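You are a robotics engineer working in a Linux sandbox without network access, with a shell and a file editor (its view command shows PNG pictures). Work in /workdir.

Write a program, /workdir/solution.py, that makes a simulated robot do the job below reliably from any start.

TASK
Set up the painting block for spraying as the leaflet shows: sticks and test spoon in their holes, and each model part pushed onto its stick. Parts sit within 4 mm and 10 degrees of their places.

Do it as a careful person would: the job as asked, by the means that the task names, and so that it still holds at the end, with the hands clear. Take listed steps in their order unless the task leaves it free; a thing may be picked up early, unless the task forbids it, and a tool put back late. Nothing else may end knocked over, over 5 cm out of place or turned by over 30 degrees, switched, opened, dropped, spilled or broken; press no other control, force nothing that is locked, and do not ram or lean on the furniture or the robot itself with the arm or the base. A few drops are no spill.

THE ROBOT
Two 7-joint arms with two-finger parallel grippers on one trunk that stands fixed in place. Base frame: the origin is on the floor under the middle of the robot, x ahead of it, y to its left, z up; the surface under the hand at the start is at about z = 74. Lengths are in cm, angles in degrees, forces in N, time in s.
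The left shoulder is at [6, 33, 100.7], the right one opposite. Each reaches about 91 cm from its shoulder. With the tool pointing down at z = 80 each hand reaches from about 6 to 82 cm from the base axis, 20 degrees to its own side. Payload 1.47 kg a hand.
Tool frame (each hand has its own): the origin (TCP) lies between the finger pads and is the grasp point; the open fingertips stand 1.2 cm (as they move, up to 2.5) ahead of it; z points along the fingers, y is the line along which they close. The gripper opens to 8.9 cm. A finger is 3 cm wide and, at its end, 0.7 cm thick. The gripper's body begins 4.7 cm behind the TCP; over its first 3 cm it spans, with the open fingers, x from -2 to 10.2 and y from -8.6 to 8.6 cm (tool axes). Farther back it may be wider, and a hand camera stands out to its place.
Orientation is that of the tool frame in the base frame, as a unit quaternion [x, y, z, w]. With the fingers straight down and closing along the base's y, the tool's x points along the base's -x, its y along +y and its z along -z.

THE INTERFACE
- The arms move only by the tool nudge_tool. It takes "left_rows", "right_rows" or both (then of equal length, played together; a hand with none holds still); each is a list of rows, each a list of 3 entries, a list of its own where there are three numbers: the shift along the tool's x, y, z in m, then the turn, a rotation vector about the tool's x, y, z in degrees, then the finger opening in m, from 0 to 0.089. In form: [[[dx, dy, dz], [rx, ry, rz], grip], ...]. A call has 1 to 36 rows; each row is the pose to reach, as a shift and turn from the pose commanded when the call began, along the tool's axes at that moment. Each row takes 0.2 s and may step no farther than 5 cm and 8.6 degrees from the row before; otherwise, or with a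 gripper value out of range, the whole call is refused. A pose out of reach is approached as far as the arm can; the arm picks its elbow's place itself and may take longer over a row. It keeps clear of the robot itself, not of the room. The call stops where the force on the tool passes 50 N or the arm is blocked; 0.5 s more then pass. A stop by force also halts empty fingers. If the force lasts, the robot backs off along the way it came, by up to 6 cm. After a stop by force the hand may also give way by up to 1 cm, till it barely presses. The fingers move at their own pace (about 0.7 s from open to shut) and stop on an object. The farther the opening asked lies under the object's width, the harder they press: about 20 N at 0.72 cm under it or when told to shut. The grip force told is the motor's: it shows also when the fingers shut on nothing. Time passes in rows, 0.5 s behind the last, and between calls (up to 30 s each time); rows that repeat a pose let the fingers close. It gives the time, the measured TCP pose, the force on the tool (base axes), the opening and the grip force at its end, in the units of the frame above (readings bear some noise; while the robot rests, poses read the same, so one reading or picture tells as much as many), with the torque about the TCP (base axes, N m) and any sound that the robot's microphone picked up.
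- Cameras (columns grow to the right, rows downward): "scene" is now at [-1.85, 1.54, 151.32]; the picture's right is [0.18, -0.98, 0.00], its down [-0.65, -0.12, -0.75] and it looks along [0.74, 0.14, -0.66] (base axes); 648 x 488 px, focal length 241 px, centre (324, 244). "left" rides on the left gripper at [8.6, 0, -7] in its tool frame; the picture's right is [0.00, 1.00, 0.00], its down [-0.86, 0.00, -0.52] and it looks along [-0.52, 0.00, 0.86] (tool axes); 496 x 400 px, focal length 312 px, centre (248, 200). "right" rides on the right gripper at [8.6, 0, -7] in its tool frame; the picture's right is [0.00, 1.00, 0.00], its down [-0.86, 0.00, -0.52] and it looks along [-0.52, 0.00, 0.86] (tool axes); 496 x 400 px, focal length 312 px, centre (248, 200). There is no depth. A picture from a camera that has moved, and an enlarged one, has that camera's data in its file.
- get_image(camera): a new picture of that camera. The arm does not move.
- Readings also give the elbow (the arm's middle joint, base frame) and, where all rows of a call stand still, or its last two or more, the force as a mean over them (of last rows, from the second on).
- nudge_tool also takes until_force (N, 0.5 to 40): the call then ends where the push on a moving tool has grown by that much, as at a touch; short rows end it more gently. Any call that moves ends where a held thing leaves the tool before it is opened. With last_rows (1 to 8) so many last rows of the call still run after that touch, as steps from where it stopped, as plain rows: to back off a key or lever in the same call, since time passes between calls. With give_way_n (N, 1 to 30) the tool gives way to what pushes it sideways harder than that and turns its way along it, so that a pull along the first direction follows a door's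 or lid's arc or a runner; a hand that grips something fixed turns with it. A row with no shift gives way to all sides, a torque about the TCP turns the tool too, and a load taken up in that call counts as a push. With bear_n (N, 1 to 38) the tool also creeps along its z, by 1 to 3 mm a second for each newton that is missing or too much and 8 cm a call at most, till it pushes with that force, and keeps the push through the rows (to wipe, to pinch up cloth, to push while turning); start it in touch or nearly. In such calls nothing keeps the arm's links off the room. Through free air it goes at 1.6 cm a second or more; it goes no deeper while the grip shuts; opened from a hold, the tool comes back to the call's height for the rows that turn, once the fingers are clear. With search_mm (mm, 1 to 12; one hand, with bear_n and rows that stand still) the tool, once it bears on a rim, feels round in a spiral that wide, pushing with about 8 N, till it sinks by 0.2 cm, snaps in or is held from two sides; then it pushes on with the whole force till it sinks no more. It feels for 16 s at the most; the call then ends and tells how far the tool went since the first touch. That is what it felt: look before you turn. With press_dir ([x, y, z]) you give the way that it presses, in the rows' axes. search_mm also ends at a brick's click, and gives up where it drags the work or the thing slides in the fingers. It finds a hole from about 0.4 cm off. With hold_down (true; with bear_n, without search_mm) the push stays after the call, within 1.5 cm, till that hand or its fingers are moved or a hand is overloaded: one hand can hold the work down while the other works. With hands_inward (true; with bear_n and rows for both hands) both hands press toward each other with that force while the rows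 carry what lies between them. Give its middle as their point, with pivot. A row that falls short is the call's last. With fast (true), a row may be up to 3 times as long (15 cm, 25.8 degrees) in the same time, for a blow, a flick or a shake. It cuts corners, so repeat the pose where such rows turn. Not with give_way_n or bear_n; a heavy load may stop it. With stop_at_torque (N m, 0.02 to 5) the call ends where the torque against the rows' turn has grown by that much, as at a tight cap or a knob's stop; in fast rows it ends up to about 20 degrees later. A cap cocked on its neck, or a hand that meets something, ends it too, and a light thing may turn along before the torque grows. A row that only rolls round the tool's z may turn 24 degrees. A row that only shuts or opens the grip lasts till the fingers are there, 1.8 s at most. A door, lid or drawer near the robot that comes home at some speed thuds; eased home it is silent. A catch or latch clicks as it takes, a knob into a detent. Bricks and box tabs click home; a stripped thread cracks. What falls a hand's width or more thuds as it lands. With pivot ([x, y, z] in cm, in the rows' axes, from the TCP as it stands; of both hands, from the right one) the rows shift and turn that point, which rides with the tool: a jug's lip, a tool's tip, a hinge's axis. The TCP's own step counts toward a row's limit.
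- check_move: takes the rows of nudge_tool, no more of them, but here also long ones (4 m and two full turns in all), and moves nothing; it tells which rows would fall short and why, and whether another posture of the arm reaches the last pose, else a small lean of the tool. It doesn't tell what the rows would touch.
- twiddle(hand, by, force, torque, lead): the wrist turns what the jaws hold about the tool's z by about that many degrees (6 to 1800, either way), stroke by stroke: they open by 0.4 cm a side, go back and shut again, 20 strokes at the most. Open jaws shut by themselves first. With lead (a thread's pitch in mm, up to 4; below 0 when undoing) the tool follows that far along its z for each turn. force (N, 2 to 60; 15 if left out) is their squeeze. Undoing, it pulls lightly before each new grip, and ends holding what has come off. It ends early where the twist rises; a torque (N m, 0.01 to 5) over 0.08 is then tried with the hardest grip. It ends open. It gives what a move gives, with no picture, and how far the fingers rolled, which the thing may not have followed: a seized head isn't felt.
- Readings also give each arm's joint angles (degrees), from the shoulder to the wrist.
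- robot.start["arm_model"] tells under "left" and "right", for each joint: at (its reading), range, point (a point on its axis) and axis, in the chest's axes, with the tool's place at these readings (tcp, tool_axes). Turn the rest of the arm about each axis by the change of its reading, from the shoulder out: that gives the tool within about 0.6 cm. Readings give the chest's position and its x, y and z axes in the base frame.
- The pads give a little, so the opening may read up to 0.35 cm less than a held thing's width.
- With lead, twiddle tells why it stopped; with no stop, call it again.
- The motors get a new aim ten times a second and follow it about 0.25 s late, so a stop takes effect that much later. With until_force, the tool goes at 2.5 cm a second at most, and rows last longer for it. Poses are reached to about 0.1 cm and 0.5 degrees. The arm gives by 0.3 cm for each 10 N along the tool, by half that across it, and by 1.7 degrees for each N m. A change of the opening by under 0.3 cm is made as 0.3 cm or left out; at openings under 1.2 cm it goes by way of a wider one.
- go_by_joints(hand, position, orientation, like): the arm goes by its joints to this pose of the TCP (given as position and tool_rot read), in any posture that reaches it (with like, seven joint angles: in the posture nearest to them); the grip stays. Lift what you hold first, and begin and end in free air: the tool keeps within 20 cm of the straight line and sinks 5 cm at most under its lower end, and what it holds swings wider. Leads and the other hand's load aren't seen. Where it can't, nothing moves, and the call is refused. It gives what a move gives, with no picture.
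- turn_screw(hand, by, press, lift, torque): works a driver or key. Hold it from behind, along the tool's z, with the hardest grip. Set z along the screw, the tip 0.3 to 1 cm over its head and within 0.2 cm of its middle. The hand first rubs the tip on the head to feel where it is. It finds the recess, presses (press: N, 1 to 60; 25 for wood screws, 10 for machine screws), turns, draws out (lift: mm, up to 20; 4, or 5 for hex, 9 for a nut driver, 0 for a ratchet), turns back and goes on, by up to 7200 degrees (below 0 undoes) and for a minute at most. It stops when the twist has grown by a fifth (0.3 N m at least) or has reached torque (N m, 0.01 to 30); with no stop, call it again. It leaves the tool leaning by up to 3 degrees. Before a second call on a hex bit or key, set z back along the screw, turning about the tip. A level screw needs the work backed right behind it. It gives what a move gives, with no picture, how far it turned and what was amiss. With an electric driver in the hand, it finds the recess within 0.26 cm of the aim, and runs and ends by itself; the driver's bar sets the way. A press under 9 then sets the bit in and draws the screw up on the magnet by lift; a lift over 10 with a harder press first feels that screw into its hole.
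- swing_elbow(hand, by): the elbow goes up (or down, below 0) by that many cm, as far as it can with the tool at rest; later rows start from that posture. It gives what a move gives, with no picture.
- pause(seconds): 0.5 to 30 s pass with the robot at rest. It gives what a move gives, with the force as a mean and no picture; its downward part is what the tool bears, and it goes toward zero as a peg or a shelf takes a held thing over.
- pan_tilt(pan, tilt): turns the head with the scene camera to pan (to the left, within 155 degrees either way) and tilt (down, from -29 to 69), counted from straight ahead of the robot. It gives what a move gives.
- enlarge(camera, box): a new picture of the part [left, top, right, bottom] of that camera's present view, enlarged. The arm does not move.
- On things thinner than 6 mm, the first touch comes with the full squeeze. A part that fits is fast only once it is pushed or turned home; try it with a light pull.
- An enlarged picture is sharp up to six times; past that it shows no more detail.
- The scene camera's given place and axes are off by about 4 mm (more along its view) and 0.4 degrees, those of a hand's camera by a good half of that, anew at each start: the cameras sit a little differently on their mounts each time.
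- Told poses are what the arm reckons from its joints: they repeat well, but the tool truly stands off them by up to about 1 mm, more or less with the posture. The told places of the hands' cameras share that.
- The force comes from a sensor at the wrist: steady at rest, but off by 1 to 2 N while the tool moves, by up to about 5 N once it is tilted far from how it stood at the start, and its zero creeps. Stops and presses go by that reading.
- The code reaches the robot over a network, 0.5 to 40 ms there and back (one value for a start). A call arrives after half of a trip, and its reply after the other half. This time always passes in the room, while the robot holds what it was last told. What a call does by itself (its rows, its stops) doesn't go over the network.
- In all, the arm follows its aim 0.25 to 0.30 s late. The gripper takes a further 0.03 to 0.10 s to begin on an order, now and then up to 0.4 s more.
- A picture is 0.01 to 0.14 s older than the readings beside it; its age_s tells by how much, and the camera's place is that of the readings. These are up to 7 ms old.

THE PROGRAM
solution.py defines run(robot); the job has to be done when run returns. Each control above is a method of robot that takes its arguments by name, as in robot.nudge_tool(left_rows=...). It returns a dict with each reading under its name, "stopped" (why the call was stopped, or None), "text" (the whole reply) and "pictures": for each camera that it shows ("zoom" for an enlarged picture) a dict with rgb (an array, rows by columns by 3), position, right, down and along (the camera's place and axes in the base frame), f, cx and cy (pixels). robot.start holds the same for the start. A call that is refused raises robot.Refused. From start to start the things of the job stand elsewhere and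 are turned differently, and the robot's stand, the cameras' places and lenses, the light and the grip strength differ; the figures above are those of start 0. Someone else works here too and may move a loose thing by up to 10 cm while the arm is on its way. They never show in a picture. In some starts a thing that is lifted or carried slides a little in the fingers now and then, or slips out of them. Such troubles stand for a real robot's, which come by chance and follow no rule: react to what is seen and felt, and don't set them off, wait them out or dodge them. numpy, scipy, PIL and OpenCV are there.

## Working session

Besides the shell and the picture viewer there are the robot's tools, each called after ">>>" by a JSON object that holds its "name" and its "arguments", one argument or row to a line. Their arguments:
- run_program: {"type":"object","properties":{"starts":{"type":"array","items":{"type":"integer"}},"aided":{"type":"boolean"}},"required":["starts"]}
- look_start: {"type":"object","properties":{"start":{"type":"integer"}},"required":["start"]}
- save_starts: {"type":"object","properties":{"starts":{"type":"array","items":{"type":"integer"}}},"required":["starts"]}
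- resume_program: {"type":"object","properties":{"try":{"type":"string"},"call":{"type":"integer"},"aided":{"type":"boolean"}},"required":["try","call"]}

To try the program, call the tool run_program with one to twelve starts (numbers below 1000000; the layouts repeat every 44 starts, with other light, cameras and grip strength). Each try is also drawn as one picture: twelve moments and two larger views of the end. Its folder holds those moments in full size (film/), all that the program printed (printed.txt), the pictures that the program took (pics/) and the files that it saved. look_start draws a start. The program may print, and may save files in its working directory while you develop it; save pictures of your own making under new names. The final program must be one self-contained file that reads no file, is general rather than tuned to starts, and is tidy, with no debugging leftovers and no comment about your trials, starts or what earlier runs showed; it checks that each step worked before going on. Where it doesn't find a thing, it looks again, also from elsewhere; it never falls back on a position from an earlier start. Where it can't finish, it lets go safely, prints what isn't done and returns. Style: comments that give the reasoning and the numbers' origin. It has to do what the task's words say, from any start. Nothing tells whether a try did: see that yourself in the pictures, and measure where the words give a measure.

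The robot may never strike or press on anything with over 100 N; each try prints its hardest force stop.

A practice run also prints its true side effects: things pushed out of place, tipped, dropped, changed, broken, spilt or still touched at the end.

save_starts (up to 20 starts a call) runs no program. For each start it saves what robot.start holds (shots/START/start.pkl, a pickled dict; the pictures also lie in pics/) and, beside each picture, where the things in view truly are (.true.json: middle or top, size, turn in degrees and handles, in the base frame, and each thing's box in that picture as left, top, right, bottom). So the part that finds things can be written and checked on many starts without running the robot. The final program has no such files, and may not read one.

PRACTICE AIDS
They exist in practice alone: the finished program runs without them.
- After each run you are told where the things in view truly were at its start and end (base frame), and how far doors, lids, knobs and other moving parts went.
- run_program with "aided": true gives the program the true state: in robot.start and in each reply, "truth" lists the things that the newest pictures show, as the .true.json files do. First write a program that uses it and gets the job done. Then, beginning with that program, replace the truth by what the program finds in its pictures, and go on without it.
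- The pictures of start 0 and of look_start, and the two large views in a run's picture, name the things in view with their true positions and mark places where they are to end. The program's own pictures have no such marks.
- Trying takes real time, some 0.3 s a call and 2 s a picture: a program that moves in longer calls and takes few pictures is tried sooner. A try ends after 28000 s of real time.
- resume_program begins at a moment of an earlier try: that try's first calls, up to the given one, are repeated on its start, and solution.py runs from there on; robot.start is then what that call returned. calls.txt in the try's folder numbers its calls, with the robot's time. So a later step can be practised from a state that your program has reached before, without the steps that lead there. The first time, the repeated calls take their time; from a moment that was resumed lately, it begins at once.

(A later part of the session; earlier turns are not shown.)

```bash
cd /workdir/dev && cat src/80_job.py wrap.py drop.py
```

```text
# ------------------------------------------------------------------- the job

AWKWARD = 9  # a plan that costs more leaves under 4 mm of room, or has the arm near a limit
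DETOUR = 4  # what setting a thing down and taking it anew counts for
WELL_WITHIN = .85  # the share of the task's tolerance that may be used up; the rest is for measuring
# Where to try after meeting a rim: (toward the camera, sideways). Holes catch from 1.7 mm off.
PROBES = ((0, 0), (0, 0), (.2, 0), (-.2, 0), (0, .2), (0, -.2))


class Job(Bench):

    def __init__(self, robot):
        super().__init__(robot)
        self.prepared = False
        self.sure = False  # whether all has gone as planned since the bench was last looked over

    # Handling

    def grasp(self, plan):
        arm, thing, kind, slot = plan.arm, plan.thing, plan.thing.kind, self.slot_of(plan.thing)
        tool = inverse(thing.pose) @ plan.pick

        def confirm(reach):
            self.locate(arm, thing, reach)
            if length(origin(thing.pose @ tool) - origin(plan.pick)) > 1:
                raise Trouble(f'the {kind.name} is not quite where it was')

        self.take_turn(arm)
        arm.opening = plan.opening
        self.go_over(arm, plan.pick, kind.solids, thing.pose, self.screens(thing))
        if slot:
            self.check_fixture(arm, slot.fixture)
        confirm(1.6)
        arm.reach(arm.overhead(thing.pose @ tool))
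        overlap = apply(thing.pose, kind.points)[:, 2].max() - apply(plan.pick, arm.outer_points())[:, 2].min()
        arm.reach(shift((max(overlap, 2.2) + 1) * Z) @ thing.pose @ tool, 2.5)
        confirm(.6)
        target = thing.pose @ tool
        arm.line(target, .4, until_force=6)
        if length(origin(arm.pose) - origin(target)) > .35:
            arm.give_up(target, f'the fingers stopped short of the {kind.name}')
        arm.set_fingers(0)
        width = arm.width
        if abs(width - plan.hold.width) > PADS_GIVE:
            arm.set_fingers(plan.opening)
            self.forget(thing)
            arm.give_up(target, f'the fingers closed to {width} cm instead of on the {kind.name}')
        arm.load, arm.hold, arm.grip = thing, plan.hold, inverse(arm.pose) @ thing.pose
        self.take_out(thing)

    def carry(self, plan):
        out = plan.thing.pose[:3, 2] if self.slot_of(plan.thing) else Z
        self.grasp(plan)
        plan.arm.reach(shift(STRAIGHT_LIFT * out) @ plan.arm.pose, 1.0)
        self.deliver(plan.arm, plan.place)

    def deliver(self, arm, place):
        slot = self.slot_at(arm.load.kind, place @ arm.grip)
        if slot:
            self.mount(arm, place, slot)
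        else:
            self.set_down(arm, place)

    @staticmethod
    def aim(arm, place, goal, height=0.0):
        """The tool pose like `place` that has the held thing `height` over a goal pose."""
        spin = 0 if arm.load.kind.keyed else yaw_of(inverse(goal) @ place @ arm.grip)
        return shift(height * Z) @ goal @ turn(Z, spin) @ inverse(arm.grip)

    def mount(self, arm, place, slot):
        """Brings the held thing into its hole or onto its stick. Thing and target are measured
        by the same camera just before, so that its errors cancel."""
        name, stick, across = arm.load.kind.name, slot.stick(), place[:3, 1] * [1, 1, 0]

        def tool(height):
            return self.aim(arm, place, slot.goal(), height)

        for forth, aside in PROBES:
            target = (stick.kind.solids, stick.pose) if stick else (slot.marks, slot.fixture.pose)
            self.go_over(arm, tool(0), *target, self.screens(stick))
            self.check_fixture(arm, slot.fixture)
            if stick:
                self.locate(arm, stick)
            from_above = self.check_grip(arm)
            if np.isinf(arm.effort(tool(0)[None], arm.hold.width + RELEASE_SLACK, self.obstacles(stick), 0)):
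                raise Trouble(f'as the {name} now sits in the fingers, they have no room')
            arm.reach(arm.overhead(tool(0)))
            arm.reach(tool(slot.depth + 1), 2.0)
            if stick:
                self.locate(arm, stick)
            else:
                self.check_hole(arm, slot)
            self.check_grip(arm, from_above)
            probe = shift(forth * np.cross(Z, across) + aside * across)
            arm.reach(probe @ tool(slot.depth + .7), .3)
            arm.line(probe @ tool(-.8), .15, until_force=5)
            short = arm.pose[2, 3] - tool(0)[2, 3]
            if short < slot.depth / 2:
                return self.seat(arm, slot, probe)
            # The rim's height is known, so the touch tells how low the thing hangs in the fingers.
            arm.grip = inverse(arm.pose) @ shift((slot.depth - short) * Z) @ arm.pose @ arm.grip
            arm.reach(shift(STRAIGHT_LIFT * Z) @ arm.pose, 1.0)
        arm.give_up(place, f'the {name} stops on the rim')

    def seat(self, arm, slot, probe=np.eye(4)):
        """Pushes the held thing home. A stick has so much play that its part can lean nearly 4 mm
        off, so it is drawn upright, and a third farther because it lags in the socket."""
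        home = probe @ self.aim(arm, arm.pose, slot.ideal())
        home[:2, 3] += (home[:2, 3] - arm.pose[:2, 3]) / 3
        arm.line(shift((arm.pose[2, 3] - home[2, 3]) * Z) @ home, .1, until_force=6)
        if arm.pose[2, 3] - home[2, 3] > .15:
            arm.line(shift(-.8 * Z) @ home, .15, until_force=9)
        slot.thing = arm.load
        self.check_release(arm, self.let_go(arm))

    def set_down(self, arm, place):
        """Lowers the held thing until it touches the table."""
        kind, goal = arm.load.kind, place @ arm.grip
        steady = kind in PARTS and stands(arm.load.pose) and stands(goal)
        arm.travel(arm.overhead(place), self.obstacles())
        self.check_grip(arm)
        arm.reach(shift(3.5 * Z) @ goal @ inverse(arm.grip), 2.5)
        arm.line(shift(-.6 * Z) @ goal @ inverse(arm.grip), .25, until_force=4)
        thing = self.let_go(arm)
        if steady:
            thing.pose = upright(*origin(thing.pose)[:2], TABLE, yaw_of(thing.pose))
            self.check_release(arm, thing)
        else:
            self.forget(thing)
            self.examine(thing)

    @staticmethod
    def let_go(arm):
        thing, arm.load = arm.load, None
        thing.pose = arm.pose @ arm.grip
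        arm.set_fingers(arm.hold.width + RELEASE_SLACK)
        arm.reach(shift(STRAIGHT_LIFT * Z) @ arm.pose, 1.0)
        return thing

    def check_release(self, arm, thing):
        self.go_over(arm, arm.pose, thing.kind.solids, thing.pose, self.screens(thing))
        self.locate(arm, thing)

    # Planning

    def cheapest(self, things, goals, limit=np.inf, onward=0, beneath=None):
        """The best plan to bring one of the things to one of the goal poses."""
        best = NO_PLAN
        for thing in things:
            plan, = plan_moves(self.arms, [thing], goals, self.obstacles(thing, beneath), min(limit, best.cost), onward)
            best = plan if plan.arm else best
        return best

    def stopovers(self, thing, stance=np.eye(4)):
        """The thing as it could wait in a stance: on the mat or, if it can't stand alone, in a hole."""
        kind = thing.kind
        if kind in PARTS or not stands(stance):
            spots = self.free_spots(thing)
        else:
            spots = [origin(slot.ideal()) for slot in self.open_slots(kind)
                     if slot.fixture is self.stand or slot.kind is kind]
        yaws = range(0, 360, 360 if kind.on_end(stance) else 30)
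        return [Thing(kind, upright(*spot, yaw) @ stance) for spot in spots for yaw in yaws]

    def plan_relay(self, things, goals, limit, stance=np.eye(4), beneath=None):
        """The first of two moves by way of a stopover, with the cost of both."""
        waits = self.stopovers(things[0], stance)
        seconds = plan_moves(self.arms, waits, goals, self.obstacles(things[0], beneath), limit - DETOUR)
        seconds = [plan for plan in seconds if plan.arm]
        onward = [plan.cost + DETOUR for plan in seconds for _ in alike(plan.thing)]
        return self.cheapest(things, all_alike([plan.thing for plan in seconds]), limit, np.array(onward))

    def plan_righting(self, thing):
        """Yields moves toward standing a fallen thing up, the most direct first. The hand can tip it by about
        100 degrees at a time, and may let a part go at half the lean from which it would right itself."""
        kind, lean = thing.kind, lean_of(thing.pose)
        stages, resting = [all_alike(self.stopovers(thing))[::2]], kind.flat_stances[1:]
        if kind in PARTS:
            leans = turn(X, (-14, 14)) if kind is TANK else turn(Y, (-25, 25))
            stages = [(stages[0] @ leans[:, None]).reshape(-1, 4, 4)] if lean < 135 else []
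            stages.append(all_alike([wait for stance in kind.stances[1:] if 50 < lean - lean_of(stance) < 100
                                     for wait in self.stopovers(thing, stance)]))
            resting = [kind.settled(shift(-thing.bulk()) @ thing.pose, 0)]
        for goals in stages:
            yield self.cheapest([thing], goals)
        for goals, stance in itertools.product(stages, resting):
            yield self.plan_relay([thing], goals, np.inf, stance)
        for other in self.loose():
            if stands(other.pose) and length(other.bulk() - thing.bulk()) < 7:
                yield self.cheapest([other], all_alike(self.stopovers(other)))

    def plan_clearing(self, thing):
        """Yields a move for a part that is on a fixture, or that the things on the block would later wall in."""
        if thing.pose[2, 3] < TABLE + 1:
            later, = plan_moves(self.arms, [thing], alike(thing), self.obstacles(thing) + self.obstacles_to_come())
            if later.cost < AWKWARD or not self.cheapest([thing], alike(thing), later.cost - 5).arm:
                return
        yield self.cheapest([thing], all_alike(self.stopovers(thing)))

    # Steps

    def tidy(self):
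        """Finds what is missing, stands up what has fallen, and moves what is in the way."""
        for _ in range(8):
            self.seek()
            ways = [self.plan_clearing(thing) if stands(thing.pose) else self.plan_righting(thing)
                    for thing in self.loose()]
            plan = next((plan for plan in itertools.chain(*ways) if plan.arm), None)
            if not plan:
                break
            self.carry(plan)

    def fill(self, slot):
        """Puts a thing into a slot, if there is one and a way for it."""
        if not self.unplaced(slot.kind):
            self.tidy()
        things, goals, stick = self.unplaced(slot.kind), alike(Thing(slot.kind, slot.goal())), slot.stick()
        if slot.thing or not things or (slot.under and not stick):
            return
        plan = self.cheapest(things, goals, beneath=stick)
        if plan.cost > AWKWARD:
            relay = self.plan_relay(things, goals, plan.cost, beneath=stick)
            if relay.arm:
                self.carry(relay)
                plan = self.cheapest([relay.thing], goals, beneath=stick)
        if plan.arm:
            self.carry(plan)

    def finish(self, slot):
        """Fills a slot and, if need be, takes hold of its thing again to set it straight."""
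        if not slot.thing:
            self.fill(slot)
        for _ in range(2):
            if WELL_WITHIN < slot.miss() < np.inf:
                plan = self.cheapest([slot.thing], alike(slot.thing), beneath=slot.stick())
                if plan.arm:
                    self.grasp(plan)
                    self.seat(plan.arm, slot)

    def put_away(self, arm):
        """Empties a hand: at a stopover or, failing that, straight down onto a free spot."""
        if arm.load and not arm.holds():
            self.forget(arm.load)
            arm.load = None
        if not arm.load:
            return
        for stance in arm.load.kind.flat_stances:
            goals = all_alike(self.stopovers(arm.load, stance))
            cost, = tool_costs(arm, goals, arm.grip[None], arm.hold.width + RELEASE_SLACK, self.obstacles())
            if np.isfinite(cost).any():
                return self.deliver(arm, goals[cost.argmin()] @ inverse(arm.grip))
        held = Thing(arm.load.kind, arm.pose @ arm.grip)
        spot, *_ = self.free_spots(arm.load) + [HANDY]
        self.set_down(arm, held.kind.settled(shift(spot - held.bulk()) @ held.pose, TABLE) @ inverse(arm.grip))

    def restore(self):
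        for arm in self.arms:
            self.put_away(arm)
        if self.prepared:
            self.survey()
        else:
            self.prepare()
        self.prepared = self.sure = True
        self.tidy()

    def persist(self, step, *arguments):
        """Tries a step a few times, putting the bench in order after each trouble."""
        for _ in range(5):
            try:
                if not self.sure:
                    self.restore()
                return step(*arguments)
            except (Trouble, self.robot.Refused) as trouble:
                print(f'Trouble: {trouble}.')
                self.sure = False
        if not self.prepared:
            raise Trouble('the work could not be found')

    def work(self):
        for _ in range(3):
            for slot in self.block.slots:
                self.persist(self.finish, slot)
            self.persist(self.inspect)
            if all(slot.miss() <= WELL_WITHIN for slot in self.block.slots):
                break

    def withdraw(self):
        """Leaves the hands empty and clear, however the work went."""
        for arm in self.arms * 2:
            try:
                self.put_away(arm)
                arm.park(self.obstacles() if self.prepared else None)
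            except (Trouble, self.robot.Refused) as trouble:
                print(f'Trouble: {trouble}.')


def run(robot):
    job = Job(robot)
    try:
        job.work()
    except Trouble as trouble:
        print(f'Giving up: {trouble}.')
    finally:
        job.withdraw()
    undone = [str(slot) for slot in job.block.slots if slot.miss() > 1]
    print('Not in place: ' + ', '.join(undone) + '.' if undone else 'Everything is in its place.')


# ======================= development wrapper
import pickle as _pk, time as _tm, traceback as _tb
np.set_printoptions(precision=2, suppress=True, linewidth=220)
_S = dict(n=0, pic=0, truth=[], t=0, log=[], view=None, all={})
_NAMES = {'tall stick': 'tall', 'short stick': 'short', 'test spoon': 'spoon', 'drop tank': 'tank', 'cowling': 'cowling', 'wheel': 'wheel', 'spinner': 'spinner'}
_print = print
def print(*a): _print('[%d %.0fs]' % (_S['n'], _S['t']), *a)
class _Spy:
    def __init__(s, r): s.r = r; s.start = r.start; s.Refused = r.Refused
    def __getattr__(s, name):
        def call(**kw):
            _S['n'] += 1
            try: r = getattr(s.r, name)(**kw)
            except s.r.Refused as e:
                print('REFUSED', name, e); raise
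            if name in ('get_image', 'enlarge'): _S['pic'] += 1; _S['truth'] = r.get('truth') or []
            else:
                ex = [l for l in r['text'].split('\n') if l and not l.startswith(('left_', 'right_', 'time_s', 'chest', 'head pan', 'left joints', 'right joints'))]
                h = 'left' if 'left_rows' in kw or kw.get('hand') == 'left' else 'right'
                _S['log'].append(dict(tag='move', n=_S['n'], name=name, h=h, kw=kw, r={k: v for k, v in r.items() if k.startswith(h) or k in ('stopped', 'time_s')}, ex=ex))
                ex = [l for l in ex if 'changed by as much' not in l]
                if ex: print('   >>', name, ' | '.join(ex)[:300], 'F', r.get(h + '_force'), 'w', r.get(h + '_gripper_width'))
            _S['t'] = r.get('time_s', _S['t'])
            return r
        return call
_take = take_picture
def take_picture(*a, **k):
    v = _take(*a, **k); v.index = _S['pic'] - 1; _S['view'] = v
    _S['log'].append(dict(tag='pic', n=_S['n'], view=_dump(v), truth=_S['truth'])); return v
_mv = View.moved
def _moved(self, change):
    v = _mv(self, change); v.index = self.index; return v
View.moved = _moved
def _dump(v): return dict(index=v.index, pose=v.pose, f=v.f, centre=v.centre, hiding=[([s.points for s in S], p) for S, p in v.hiding])
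def _true(kind, pose):
    c = apply(pose, {'cowling': 1.15, 'wheel': .75, 'drop tank': 1.1}.get(kind.name, kind.height / 2) * Z); ts = [t for t in _S['truth'] if _NAMES[kind.name] in t['name']]
    if not ts: return ''
    t = min(ts, key=lambda t: length(c - t['centre']))
    return 'err %s tilt %.1f/%s%s' % (c - t['centre'], lean_of(pose), t['tilt'], '' if not kind.keyed else ' yaw %.1f' % wrap(yaw_of(pose) - t['yaw']))
_fit = fit
def fit(views, solids, pose, spread, frame=None, prior=None, reach=.3):
    out = _fit(views, solids, pose, spread, frame, prior, reach)
    who = _tb.extract_stack(limit=2)[0].name
    if who not in ('find_loose', 'best_fit', 'find_fallen', '<listcomp>') and hasattr(views[0], 'index'):
        _S['sc'] = score(views[0], solids, out)
        _S['log'].append(dict(tag='fit', who=who, n=_S['n'], views=[_dump(v) for v in views], solids=[(s.points, s.tone) for s in solids], pose=pose, spread=spread, frame=frame, prior=prior, reach=reach, out=out, truth=_S['truth']))
    return out
_bf = best_fit
def best_fit(views, solids, prior, spread, frame, starts):
    out = _bf(views, solids, prior, spread, frame, starts)
    _S['sc'] = score(views[0], solids, out)
    _S['log'].append(dict(tag='fit', who=_tb.extract_stack(limit=2)[0].name, n=_S['n'], views=[_dump(v) for v in views], solids=[(s.points, s.tone) for s in solids], pose=prior, spread=spread, frame=frame, prior=prior, starts=starts, out=out, truth=_S['truth']))
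    return out
_ff = find_fallen
def find_fallen(views, kind, point):
    out = _ff(views, kind, point)
    print('EXAMINE', kind.name, point, '->', origin(out), ['%.2f' % score(v, kind.solids, out) for v in views], _true(kind, out))
    _S['log'].append(dict(tag='fit', who='fallen', kind=kind.name, point=point, n=_S['n'], views=[_dump(v) for v in views], solids=[(s.points, s.tone) for s in kind.solids], pose=out, out=out, truth=_S['truth']))
    return out
def _after(cls, name, say):
    f = getattr(cls, name)
    def g(self, *a, **k):
        old = {arm: arm.grip for arm in getattr(self, 'arms', [])}
        r = f(self, *a, **k); _S['old'] = old; say(self, r, *a); return r
    setattr(cls, name, g)
def _before(cls, name, say):
    f = getattr(cls, name)
    def g(self, *a, **k):
        say(self, *a); return f(self, *a, **k)
    setattr(cls, name, g)
def _blk(j):
    ts = [t for t in _S['truth'] if t['name'] == 'painting block']
    return 'block %s %.2f' % (origin(j.block.pose), yaw_of(j.block.pose)) + (' true %s %s' % (ts[0]['centre'][:2], ts[0]['yaw']) if ts else '')
_after(Bench, 'calibrate', lambda j, r, arm: print('mount', arm.side, origin(arm.mount), rotvec(arm.mount), _blk(j)))
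def _state(j):
    _S['log'].append(dict(tag='state', n=_S['n'], mat=j.mat, leaflet=j.leaflet, head=j.head_mount, fixtures=[f.pose for f in j.fixtures], mounts=[a.mount for a in j.arms], parked=[a.parked for a in j.arms],
        things=[(t.kind.name, t.pose, j.slots.index(j.slot_of(t)) if j.slot_of(t) else None) for t in j.things]))
def _sv(j, r, *a):
    _S['job'] = j; _state(j)
    print('survey', [(t.kind.name[:5], *np.round(origin(t.pose)[:2], 1).tolist(), round(lean_of(t.pose))) for t in j.loose()])
    print('TRUE', [(t['name'].split()[-1][:5], *t['centre'], t['tilt']) for t in _S['truth'] if t['centre'][2] < 78 or t['tilt'] > 8])
_after(Bench, 'survey', _sv)
_after(Bench, 'prepare', _sv)
def _ms(j, r, views, th, *a):
    s = j.slot_of(th)
    print('  locate' if len(views) == 1 else '  inspect', th.kind.name, r, '%.2f' % _S['sc'], _true(th.kind, th.pose),
          *(('off', th.middle() - Thing(th.kind, s.ideal()).middle(), '%.1f' % wrap(yaw_of(th.pose) - yaw_of(s.ideal())) if th.kind.keyed else '', 'miss %.2f' % s.miss()) if s and s.fixture is j.block else ()))
_after(Bench, 'measure', _ms)
def _sg(j, r, arm, *a):
    k = arm.load.kind; d = arm.grip @ inverse(_S['old'][arm]); print('  grip %.2f' % _S['sc'], 'w', arm.width, 'd', apply(arm.grip, arm.hold.point) - apply(_S['old'][arm], arm.hold.point), rotvec(d), _true(k, arm.pose @ arm.grip))
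_after(Bench, 'check_grip', _sg)
_after(Bench, 'check_fixture', lambda j, r, arm, f: print('  fixture %.2f' % _S['sc'], _blk(j) if f is j.block else ('stand %s %.2f' % (origin(f.pose), yaw_of(f.pose)))))
_after(Bench, 'check_hole', lambda j, r, arm, slot: print('  hole %.2f' % _S['sc'], origin(slot.fixture.pose)))
def _pick(j, plan):
    _state(j)
    goal = plan.place @ inverse(plan.pick) @ plan.thing.pose; slot = j.slot_at(plan.thing.kind, goal)
    print('PICK', plan.thing.kind.name, origin(plan.thing.pose), 'lean %.0f' % lean_of(plan.thing.pose), plan.arm.side, 'cost %.1f tilt %.0f w %.1f' % (plan.cost, np.degrees(np.arcsin(-plan.pick[2, 0])), plan.hold.width), '->', (slot.fixture.name, str(slot)) if slot else ('TABLE', origin(goal), round(lean_of(goal))), 'cpu %.0f' % _tm.process_time())
_before(Job, 'grasp', _pick)
_before(Bench, 'seek', lambda j: [print('SEEK', k.name) for k in KINDS if j.missing(k)])
_line = Arm.line
def _ln(self, target, pace=ROW_SHIFT, until_force=None):
    r = _line(self, target, pace, until_force)
    if until_force and (r or self.load): print('  touch', r, 'left', origin(self.pose) - origin(target), 'F', self.force, 'load z %.2f' % (self.pose @ self.grip)[2, 3] if self.load else '')
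    return r
Arm.line = _ln
_run = run
def run(robot):
    t = _tm.time(); c = _tm.process_time()
    try: _run(_Spy(robot))
    except Exception: _print(_tb.format_exc())
    _pk.dump(_S['log'], open('log.pkl', 'wb'))
    _print(' ' * 5000 + '\n' + 'real %.0f cpu %.0f calls %d pics %d' % (_tm.time() - t, _tm.process_time() - c, _S['n'], _S['pic']))

# ======================= development: injected drops
_D = dict(rows=None, rng=None, done=Counter(), p=.5, n=0)
_g0 = Job.grasp
def _grasp(self, plan):
    _g0(self, plan)
    if _D['rng'] is None: _D['rng'] = np.random.default_rng(int(abs(self.mat[1]) * 10) + _SEED)
    k = plan.thing.kind; _D['rows'] = None
    fresh = not getattr(plan.thing, 'fell', False)
    if fresh and _D['done'][k] < 1 + (k in (TALL, SHORT)) * 0 and _D['rng'].random() < (.35 if k in (TALL, SHORT) else .6):
        _D['done'][k] += 1; _D['rows'] = int(_D['rng'].integers(7, 24))
Job.grasp = _grasp
_e0 = Bench.examine
def _ex(self, guess):
    old = list(self.things); _e0(self, guess)
    for t in self.things:
        if t not in old: t.fell = True
Bench.examine = _ex
_p0 = Arm.play
def _play(self, poses, until_force=None):
    if self.load and _D['rows'] is not None:
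        k = _D['rows']
        if k < len(poses):
            _D['rows'] = None
            part = np.array(list(poses[:k + 3]) + [poses[:k + 3][-1]] * 2)
            steps = inverse(self.pose) @ part
            if length(rotvec(steps)).max() < 150 and len(part) <= 36:
                print('INJECT DROP', self.load.kind.name, origin(poses[k]))
                rows = [[(origin(s) / 100).tolist(), rotvec(s).tolist(), 0.0 if i < k else min(self.width + .8, 8.88) / 100] for i, s in enumerate(steps)]
                self.note(self.robot.nudge_tool(**{self.side + '_rows': rows}))
                return _p0(self, np.array([self.pose] * 2))
        else: _D['rows'] -= len(poses)
    return _p0(self, poses, until_force)
Arm.play = _play
_SEED = 0
```

```bash
cd /workdir/dev && cat lg.py lf.py t13.py t14.py ed.py build.sh; ls ../runs | tail -12
```

```text
from tu import *
_cache={}
def S(points,tone=None):
    k=(points.tobytes(),tone)
    if k not in _cache: _cache[k]=Solid(points,tone)
    return _cache[k]
class Run:
    def __init__(s,name):
        s.d=glob.glob(f'/workdir/runs/{name}')[0]; s.log=pickle.load(open(s.d+'/log.pkl','rb'))
        s.pics=sorted([f for f in glob.glob(s.d+'/pics/*.png') if '/000_' not in f],key=lambda f:int(f.split('/')[-1].split('_')[0]))
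        s.fits=[e for e in s.log if e['tag']=='fit']; s.moves=[e for e in s.log if e['tag']=='move']
    def view(s,d):
        return View(cv2.imread(s.pics[d['index']])[...,::-1].copy(),d['pose'],d['f'],d['centre'],[([S(p) for p in P],pose) for P,pose in d['hiding']])
    def solids(s,e): return [S(*a) for a in e['solids']]
    def show(s,e,out=None):
        v=s.view(e['views'][0]); im=v.raw.copy()
        for col,pose in (((255,0,255),e['pose']),((0,255,0),e['out'] if out is None else out)):
            for p in outline(v,s.solids(e),pose).pixels: cv2.circle(im,(int(p[0]),int(p[1])),1,col,-1)
        cv2.putText(im,'%d %s'%(e['n'],e['who']),(4,14),0,.5,(0,255,255),1); return im
if __name__=='__main__':
    ims=[]
    for a in sys.argv[1:]:
        if '_' in a: r=Run(a)
        else: ims+=[r.show(e) for e in r.fits if e['n']==int(a)][-1:]
    sheet(ims,4)
from lg import *
ims=[]
for a in sys.argv[1:]:
    if '_' in a: r=Run(a)
    else:
        e=[e for e in r.fits if e['n']==int(a) and e['who']=='fallen'][-1]
        for d in e['views']:
            v=r.view(d); im=v.raw.copy()
            for p in outline(v,r.solids(e),e['out']).pixels: cv2.circle(im,(int(p[0]),int(p[1])),1,(0,255,0),-1)
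            cv2.putText(im,'%d'%e['n'],(4,20),0,.7,(0,255,255),2); ims.append(cv2.resize(im,None,fx=.66,fy=.66,interpolation=cv2.INTER_AREA))
sheet(ims,6)
from t7 import *
from lg import Run
KB={k.name:k for k in KINDS}
def from_state(name,n,cls=None):
    r=Run(name); s=int(name.split('start')[1]); e=[e for e in r.log if e['tag']=='state' and e['n']<=n][-1]
    R_=R(); R_.start=pickle.load(open(f'../shots/{s%44}/start.pkl','rb')); j=(cls or Dry)(R_); j.out=[]
    j.mat,j.leaflet,j.head_mount=e['mat'],e['leaflet'],e['head']
    for f,p in zip(j.fixtures,e['fixtures']): f.pose=p
    for sl in j.slots: sl.thing=None
    j.things=[]
    for k,p,i in e['things']:
        t=Thing(KB[k],p); j.things.append(t)
        if i is not None: j.slots[i].thing=t
    for a,p in zip(j.arms,e['parked']): a.parked=p
    return j,r
if __name__=='__main__':
    j,r=from_state('018_start1',420)
    t=[t for t in j.loose() if not stands(t.pose)][0]
    print(t.pose, t.kind.lowest(t.pose))
    for h in t.kind.holds:
        for c,g in grips(t,h): print('%.1f'%c, lean_of(t.pose@inverse(g)@DOWN), 'tilt in thing', lean_of(inverse(g)@DOWN), origin(g))
    print(j.free_spots(t))
# offline recovery planning: random falls
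from t13 import *
rng=np.random.default_rng(int(sys.argv[1])); names=['018_start1','018_start8','018_start10','018_start19']
runs={n:Run(n) for n in names}
only=sys.argv[3:] 
for it in range(int(sys.argv[2])):
    name=names[rng.integers(4)]; st=[e for e in runs[name].log if e['tag']=='state']
    while True:
        e=st[rng.integers(len(st))]; j,_=from_state(name,e['n'])
        slot=next((s for s in j.block.slots if not s.thing),None)
        if slot and j.unplaced(slot.kind) and all(stands(t.pose) for t in j.things) and (not only or any(o in slot.kind.name for o in only)): break
    k=slot.kind; t=j.unplaced(k)[rng.integers(len(j.unplaced(k)))]; j.take_out(t)
    obs=np.array(j.obstacles(t))
    while True:
        a=rng.random()**2; p=origin(t.pose)*(1-a)+a*origin(slot.ideal())+rng.normal(0,6,3); p[2]=TABLE
        if k in (TALL,SHORT): stance=k.settled(turn(Y,rng.choice([86,93]))@shift(-4.8*Z),0)
        elif k is SPOON: stance=k.settled(turn(X,rng.choice([90,-90]))@shift(-6*Z),0)
        else: stance=k.stances[rng.integers(1,len(k.stances))]
        pose=upright(*p,rng.random()*360)@stance
        if beside(apply(pose,k.points)[:,None],obs.T).min()>0 and p[0]>j.mat[0]-19 and p[0]<j.mat[0]+17: break
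    gap=beside(apply(pose,k.points)[:,None],obs.T).min()
    t.pose=pose; t0=time.time()
    for _ in range(5):
        if stands(t.pose): break
        pl=next((p for p in j.plan_righting(t) if p.arm),None)
        if not pl: break
        j.carry(pl)
    print('OK  ' if stands(t.pose) else 'FAIL',name,e['n'],k.name,np.round(p[:2]),'lean %.0f gap %.1f'%(lean_of(pose),gap),*j.out,'t%.0f'%(time.time()-t0),flush=True)
    if not stands(t.pose): pickle.dump((name,e['n'],j.things.index(t),pose),open(f'/tmp/fail_{sys.argv[1]}_{it}.pkl','wb'))
def sub(f, *pairs):
    s = open('/workdir/dev/' + f).read()
    for a, b in zip(pairs[::2], pairs[1::2]):
        assert s.count(a) == 1, (s.count(a), a)
        s = s.replace(a, b)
    open('/workdir/dev/' + f, 'w').write(s)
def between(f, a, b, new):
    s = open('/workdir/dev/' + f).read()
    assert s.count(a) == 1, a
    i = s.index(a); j = s.index(b, i + 1) if b else len(s)
    open('/workdir/dev/' + f, 'w').write(s[:i] + new + s[j:])
#!/bin/bash
# build.sh [extra files...]
cd /workdir; cat dev/src/*.py > dev/sol.py; cat dev/sol.py "$@" > solution.py; python3 -m py_compile solution.py
017_start19
017_start6
017_start7
017_start8
018_start1
018_start10
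018_start19
018_start8
019_start0
019_start13
019_start3
019_start5
```

```bash
cd /workdir/runs && grep -h "EXAMINE" 019_start*/printed.txt | cut -c1-230 | head -90; for s in 0 3 5 13; do grep -c EXAMINE 019_start$s/printed.txt; done
```

```text
[55 162s] EXAMINE tall stick [71.61 32.05 74.65] -> [70.6  36.72 74.64] ['0.86', '0.83', '0.82'] err [ 0.02  0.19 -0.06] tilt 90.0/90
[81 237s] EXAMINE tall stick [46.84 38.39 74.64] -> [49.17 34.24 74.61] ['0.82', '0.84', '0.83'] err [ 0.06  0.06 -0.03] tilt 90.4/90
[222 512s] EXAMINE drop tank [52.83  6.52 75.17] -> [53.35  6.04 74.27] ['0.64', '0.61', '0.71'] err [-0.09  0.15  0.03] tilt 38.6/116 yaw 0.2
[246 570s] EXAMINE drop tank [49.9   0.76 75.17] -> [49.81  1.31 74.14] ['0.72', '0.65', '0.76'] err [ 0.02  0.15 -0.01] tilt 30.5/141 yaw 0.3
[271 631s] EXAMINE drop tank [49.93  0.2  75.15] -> [49.85  1.18 75.66] ['0.69', '0.54', '0.78'] err [ 0.06  0.18 -0.08] tilt 125.6/116 yaw 0.5
[297 702s] EXAMINE drop tank [56.85  0.43 75.27] -> [56.22 -0.03 74.69] ['0.81', '0.49', '0.78'] err [-0.01  0.05 -0.04] tilt 64.8/64 yaw 0.2
[321 768s] EXAMINE drop tank [49.81  0.19 75.33] -> [49.83  0.47 73.88] ['0.80', '0.68', '0.75'] err [ 0.03  0.17 -0.12] tilt 0.0/0 yaw -0.0
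[424 981s] EXAMINE cowling [67.27 11.76 79.5 ] -> [68.34 11.53 77.53] ['0.80', '0.64', '0.83'] err [ 0.04  0.13 -0.02] tilt 0.0/0
[476 1110s] EXAMINE short stick [54.12 41.18 81.4 ] -> [55.72 42.34 74.48] ['0.70', '0.57', '0.66'] err [ 0.02  0.14 -0.07] tilt 0.0/2
[483 1158s] EXAMINE short stick [53.81 45.28 81.4 ] -> [55.42 46.59 74.46] ['0.60', '0.54', '0.65'] err [ 0.02  0.09 -0.09] tilt 0.0/3
[494 1239s] EXAMINE short stick [68.57 15.17 79.59] -> [70.94 18.45 78.22] ['0.75', '0.77', '0.74'] err [-0.01  0.12 -0.13] tilt 90.7/90
[503 1288s] EXAMINE short stick [70.71 18.26 82.4 ] -> [70.94 18.43 78.2 ] ['0.74', '0.72', '0.74'] err [-0.02  0.11 -0.13] tilt 90.5/90
[513 1368s] EXAMINE short stick [56.99 46.45 81.4 ] -> [55.42 46.6  74.49] ['0.64', '0.59', '0.59'] err [ 0.02  0.1  -0.06] tilt 0.0/3
[520 1416s] EXAMINE short stick [57.26 42.51 81.4 ] -> [55.72 42.35 74.5 ] ['0.75', '0.55', '0.67'] err [ 0.02  0.15 -0.05] tilt 0.0/2
[529 1496s] EXAMINE short stick [53.65 51.71 74.65] -> [43.62 51.88 73.81] ['0.44', '0.46', '0.42'] err [-7.53  5.38 -5.  ] tilt 90.0/3
[536 1543s] EXAMINE short stick [57.73 51.71 74.65] -> [45.54 51.9  73.82] ['0.44', '0.41', '0.35'] err [-5.61  5.4  -4.96] tilt 89.8/3
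[547 1624s] EXAMINE short stick [45.27 51.25 74.65] -> [42.01 51.85 73.89] ['0.47', '0.46', '0.41'] err [-9.14  5.36 -4.92] tilt 90.1/3
[611 1856s] EXAMINE short stick [53.81 45.27 81.4 ] -> [55.42 46.6  74.49] ['0.57', '0.56', '0.65'] err [ 0.02  0.1  -0.06] tilt 0.0/3
[619 1905s] EXAMINE short stick [54.13 41.19 81.4 ] -> [55.74 42.32 74.49] ['0.73', '0.59', '0.65'] err [ 0.04  0.12 -0.06] tilt 0.0/2
[628 1983s] EXAMINE short stick [68.43 15.09 79.58] -> [70.97 18.43 78.21] ['0.76', '0.80', '0.76'] err [ 0.02  0.11 -0.13] tilt 90.6/90
[637 2033s] EXAMINE short stick [63.71 51.26 74.65] -> [60.84 51.89 73.8 ] ['0.49', '0.45', '0.47'] err [ 5.39  5.09 -4.99] tilt 89.9/3
[717 2318s] EXAMINE short stick [54.12 41.17 81.4 ] -> [55.74 42.35 74.48] ['0.67', '0.58', '0.66'] err [ 0.04  0.15 -0.07] tilt 0.0/2
[725 2367s] EXAMINE short stick [53.8  45.27 81.4 ] -> [55.44 46.58 74.48] ['0.62', '0.56', '0.61'] err [ 0.04  0.08 -0.07] tilt 0.0/3
[734 2445s] EXAMINE short stick [68.51 15.11 79.57] -> [70.95 18.45 78.22] ['0.76', '0.79', '0.74'] err [-0.    0.12 -0.12] tilt 90.5/90
[741 2492s] EXAMINE short stick [70.68 18.22 82.4 ] -> [70.96 18.42 78.16] ['0.74', '0.79', '0.74'] err [ 0.    0.1  -0.16] tilt 90.3/90
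[750 2571s] EXAMINE short stick [56.96 46.45 81.4 ] -> [55.44 46.61 74.5 ] ['0.68', '0.55', '0.52'] err [ 0.04  0.11 -0.05] tilt 0.0/3
[759 2619s] EXAMINE short stick [74.18 51.77 74.65] -> [72.16 51.92 73.71] ['0.49', '0.44', '0.45'] err [16.71  5.11 -5.07] tilt 89.8/3
[768 2699s] EXAMINE short stick [55.56 51.71 74.65] -> [43.41 51.88 73.91] ['0.45', '0.40', '0.32'] err [-7.74  5.38 -4.92] tilt 90.5/3
[777 2750s] EXAMINE short stick [67.47 51.7  74.65] -> [65.44 51.89 73.78] ['0.49', '0.45', '0.46'] err [ 9.99  5.09 -5.  ] tilt 89.7/3
[874 3085s] EXAMINE short stick [53.81 45.28 81.4 ] -> [55.45 46.61 74.48] ['0.51', '0.59', '0.57'] err [ 0.05  0.11 -0.07] tilt 0.0/3
[881 3133s] EXAMINE short stick [54.12 41.18 81.4 ] -> [55.73 42.34 74.48] ['0.70', '0.55', '0.65'] err [ 0.03  0.14 -0.07] tilt 0.0/2
[892 3214s] EXAMINE short stick [68.51 15.15 79.56] -> [70.95 18.45 78.22] ['0.75', '0.77', '0.75'] err [ 0.    0.12 -0.13] tilt 90.7/90
[901 3264s] EXAMINE short stick [70.67 18.23 82.4 ] -> [70.95 18.43 78.16] ['0.74', '0.78', '0.75'] err [-0.    0.11 -0.16] tilt 90.3/90
[911 3344s] EXAMINE short stick [57.15 42.48 81.4 ] -> [55.73 42.33 74.49] ['0.72', '0.55', '0.63'] err [ 0.03  0.13 -0.06] tilt 0.0/2
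[918 3391s] EXAMINE short stick [56.9  46.42 81.4 ] -> [55.42 46.6  74.5 ] ['0.66', '0.57', '0.47'] err [ 0.02  0.1  -0.05] tilt 0.0/3
[927 3471s] EXAMINE short stick [55.46 51.69 74.65] -> [44.81 51.87 73.81] ['0.44', '0.46', '0.39'] err [-6.34  5.37 -4.99] tilt 90.0/3
[936 3522s] EXAMINE short stick [67.12 51.69 74.65] -> [66.72 51.9  73.85] ['0.45', '0.44', '0.45'] err [11.27  5.1  -4.98] tilt 90.4/3
[947 3602s] EXAMINE short stick [71.35 19.01 78.25] -> [70.96 18.43 78.14] ['0.74', '0.75', '0.55'] err [-0.    0.11 -0.15] tilt 89.9/90
[955 3646s] EXAMINE short stick [45.17 51.22 74.65] -> [41.48 51.85 73.89] ['0.44', '0.46', '0.40'] err [-9.67  5.35 -4.92] tilt 90.2/3
[967 3735s] EXAMINE short stick [56.51 25.63 78.25] -> [57.76 25.7  70.77] ['0.04', '0.13', '0.26'] err [-10.54  10.7   -3.28] tilt 0.0/90
[1097 4071s] EXAMINE short stick [68.45 15.72 78.25] -> [70.78 18.49 78.23] ['0.76', '0.78', '0.79'] err [ 0.03  0.15 -0.11] tilt 90.5/90
[1105 4120s] EXAMINE short stick [71.66 51.32 74.65] -> [69.85 51.9  73.77] ['0.50', '0.44', '0.45'] err [ 7.3  29.19 -5.24] tilt 90.1/0
[1498 5534s] EXAMINE short stick [71.2  12.83 82.4 ] -> [70.53 11.88 74.34] ['0.73', '0.32', '0.26'] err [ 0.13  0.28 -0.41] tilt 0.0/0
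[1505 5581s] EXAMINE short stick [68.88 15.51 82.4 ] -> [70.79 18.49 78.21] ['0.72', '0.58', '0.73'] err [ 0.05  0.15 -0.14] tilt 90.7/90
[1516 5660s] EXAMINE short stick [74.66 51.75 74.65] -> [72.53 51.92 73.82] ['0.48', '0.45', '0.45'] err [ 9.98 29.22 -5.17] tilt 89.9/0
[1644 6138s] EXAMINE short stick [71.2  12.85 82.4 ] -> [70.53 11.86 73.99] ['0.74', '0.26', '0.41'] err [ 0.13  0.26 -0.76] tilt 0.0/0
[1653 6188s] EXAMINE short stick [68.82 15.52 82.4 ] -> [68.63 17.37 73.66] ['0.54', '0.19', '0.13'] err [ 0.13  0.17 -1.09] tilt 0.0/2
[1663 6268s] EXAMINE short stick [67.87 25.03 82.4 ] -> [67.09 22.78 73.99] ['0.62', '0.19', '0.25'] err [ 0.29  0.08 -0.76] tilt 0.0/0
[1672 6316s] EXAMINE short stick [79.27 51.74 74.65] -> [75.93 51.91 73.87] ['0.48', '0.44', '0.45'] err [13.37 29.22 -5.13] tilt 90.0/0
[1681 6393s] EXAMINE short stick [52.43 51.69 74.65] -> [43.02 51.87 73.83] ['0.45', '0.44', '0.40'] err [-19.53  29.18  -5.19] tilt 90.2/0
[1688 6438s] EXAMINE short stick [67.56 51.69 74.65] -> [64.56 51.89 73.89] ['0.47', '0.44', '0.45'] err [ 2.01 29.19 -5.12] tilt 90.1/0
[1699 6518s] EXAMINE short stick [45.21 51.24 74.65] -> [40.82 51.86 73.87] ['0.40', '0.45', '0.38'] err [-21.73  29.16  -5.15] tilt 90.4/0
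[1710 6605s] EXAMINE short stick [56.69 25.03 78.25] -> [56.61 28.43 77.45] ['0.43', '0.12', '0.38'] err [-8.92  1.67 -1.52] tilt 89.6/0
[1722 6696s] EXAMINE short stick [67.65 20.66 82.4 ] -> [66.93 22.88 73.67] ['0.30', '0.12', '0.19'] err [ 0.13  0.18 -1.08] tilt 0.0/0
[1730 6744s] EXAMINE short stick [68.69 16.68 78.8 ] -> [64.59 11.19 77.93] ['0.56', '0.36', '0.60'] err [-0.65 -0.68 -0.2 ] tilt 87.7/90
[1758 6851s] EXAMINE wheel [50.51 12.74 74.73] -> [50.5  12.72 73.97] ['0.62', '0.79', '0.77'] err [0.   0.12 0.02] tilt 0.0/0
[75 200s] EXAMINE tall stick [60.25 32.24 77.25] -> [64.28 35.   77.27] ['0.80', '0.80', '0.73'] err [ 0.11  0.   -0.08] tilt 90.4/90
[176 386s] EXAMINE tall stick [47.08 19.39 74.59] -> [42.31 19.4  74.68] ['0.61', '0.58', '0.58'] err [ 2.96 -0.03  0.08] tilt 90.0/90
[199 455s] EXAMINE tall stick [47.1  19.51 74.62] -> [49.49 15.31 74.69] ['0.83', '0.85', '0.81'] err [ 0.08 -0.07  0.06] tilt 90.2/90
[355 764s] EXAMINE cowling [61.18  4.57 78.75] -> [61.19  4.53 77.58] ['0.81', '0.78', '0.77'] err [ -6.71 -10.87  -8.17] tilt 0.0/1
[425 910s] EXAMINE test spoon [ 74.54 -25.72  83.56] -> [ 66.81 -24.98  75.66] ['0.27', '0.30', '0.26'] 
[435 965s] EXAMINE test spoon [78.95  0.53 74.34] -> [80.58 10.31 72.82] ['0.29', '0.43', '0.48'] 
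[447 1049s] EXAMINE test spoon [66.53 41.65 74.31] -> [79.9  41.68 73.87] ['0.59', '0.49', '0.59'] 
[478 1155s] EXAMINE short stick [62.62 21.05 78.8 ] -> [61.93 20.88 74.65] ['0.57', '0.67', '0.53'] err [ 0.13  0.08 -0.2 ] tilt 0.0/2
[582 1369s] EXAMINE wheel [50.03  9.04 74.74] -> [49.98  9.01 74.07] ['0.64', '0.79', '0.76'] err [0.08 0.01 0.12] tilt 0.0/0
[634 1480s] EXAMINE spinner [45.49 -3.48 75.4 ] -> [45.38 -3.5  74.02] ['0.83', '0.62', '0.69'] err [-0.02 -0.    0.02] tilt 0.0/0
[221 400s] EXAMINE cowling [55.66  8.22 75.9 ] -> [56.65  8.61 75.9 ] ['0.70', '0.80', '0.54'] err [-0.02 -0.12 -0.06] tilt 87.9/88
[282 556s] EXAMINE drop tank [60.4  14.78 78.77] -> [61.19 14.13 78.73] ['0.50', '0.51', '0.69'] err [ 0.07 -0.14 -0.05] tilt 89.0/90 yaw -0.5
[308 639s] EXAMINE drop tank [49.92 -0.1  75.34] -> [49.63 -0.12 73.98] ['0.80', '0.78', '0.76'] err [ 0.03 -0.02 -0.02] tilt 0.0/0 yaw 0.1
[331 740s] EXAMINE drop tank [51.75  7.95 75.06] -> [51.78  7.89 73.95] ['0.80', '0.80', '0.81'] err [-0.02 -0.11 -0.05] tilt 0.0/0 yaw -0.3
[476 1049s] EXAMINE short stick [50.81 27.17 74.65] -> [50.79 31.93 74.62] ['0.87', '0.78', '0.77'] err [ 0.03 -0.12 -0.09] tilt 90.1/90
[609 1328s] EXAMINE wheel [54.69 28.63 74.74] -> [54.64 28.63 73.98] ['0.49', '0.57', '0.62'] err [ 0.04 -0.07  0.03] tilt 0.0/0
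[693 1502s] EXAMINE spinner [60.59 10.12 83.17] -> [60.56 10.08 81.79] ['0.68', '0.57', '0.80'] err [-0.04 -0.12 -0.01] tilt 0.0/2
[152 305s] EXAMINE drop tank [64.26 -0.06 75.06] -> [64.14 -0.11 73.85] ['0.64', '0.79', '0.79'] err [-0.06 -0.01 -0.15] tilt 0.0/0 yaw -0.0
[177 396s] EXAMINE drop tank [85.88 -5.44 75.06] -> [85.33 -4.39 75.49] ['0.66', '0.41', '0.65'] err [-0.11 -0.05  0.08] tilt 106.3/167 yaw 0.6
[203 480s] EXAMINE drop tank [61.05 17.09 75.1 ] -> [61.56 17.45 74.29] ['0.74', '0.70', '0.73'] err [ 0.16 -0.02  0.14] tilt 30.6/167 yaw -0.4
[226 548s] EXAMINE drop tank [60.9  17.09 75.28] -> [61.57 16.76 74.37] ['0.74', '0.71', '0.67'] err [0.13 0.02 0.09] tilt 42.4/141 yaw -0.2
[250 609s] EXAMINE drop tank [61.09 17.19 75.16] -> [61.15 16.43 75.86] ['0.65', '0.77', '0.47'] err [ 0.16 -0.06  0.15] tilt 124.1/116 yaw 0.0
[279 689s] EXAMINE drop tank [73.21 -5.04 75.26] -> [72.53 -4.23 73.96] ['0.76', '0.80', '0.64'] err [-0.07 -0.03 -0.04] tilt 0.0/0 yaw 0.7
[328 817s] EXAMINE cowling [61.64 26.58 75.15] -> [61.55 26.52 74.09] ['0.79', '0.71', '0.73'] err [-2.45 22.52  0.14] tilt 0.0/0
[433 1018s] EXAMINE test spoon [68.   12.08 74.33] -> [67.84 21.63 74.45] ['0.86', '0.87', '0.81'] 
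[479 1166s] EXAMINE short stick [54.85 36.93 81.4 ] -> [56.08 37.89 72.48] ['0.67', '0.39', '0.46'] err [-0.22 -0.01 -2.07] tilt 0.0/2
[573 1369s] EXAMINE short stick [68.75 28.66 82.4 ] -> [71.54 29.73 74.83] ['0.79', '0.73', '0.65'] err [0.14 0.03 0.08] tilt 0.0/0
[582 1450s] EXAMINE short stick [72.68 28.28 82.4 ] -> [71.63 29.58 74.07] ['0.64', '0.26', '0.44'] err [ 0.23 -0.12 -0.68] tilt 0.0/0
[589 1497s] EXAMINE short stick [72.93 23.12 82.4 ] -> [71.94 24.04 73.85] ['0.21', '0.30', '0.22'] err [ 0.24  0.04 -0.9 ] tilt 0.0/0
[600 1578s] EXAMINE short stick [84.24 51.48 74.65] -> [82.77 51.7  73.99] ['0.48', '0.45', '0.37'] err [15.62 21.99 -4.98] tilt 89.6/0
56
7
13
10
```

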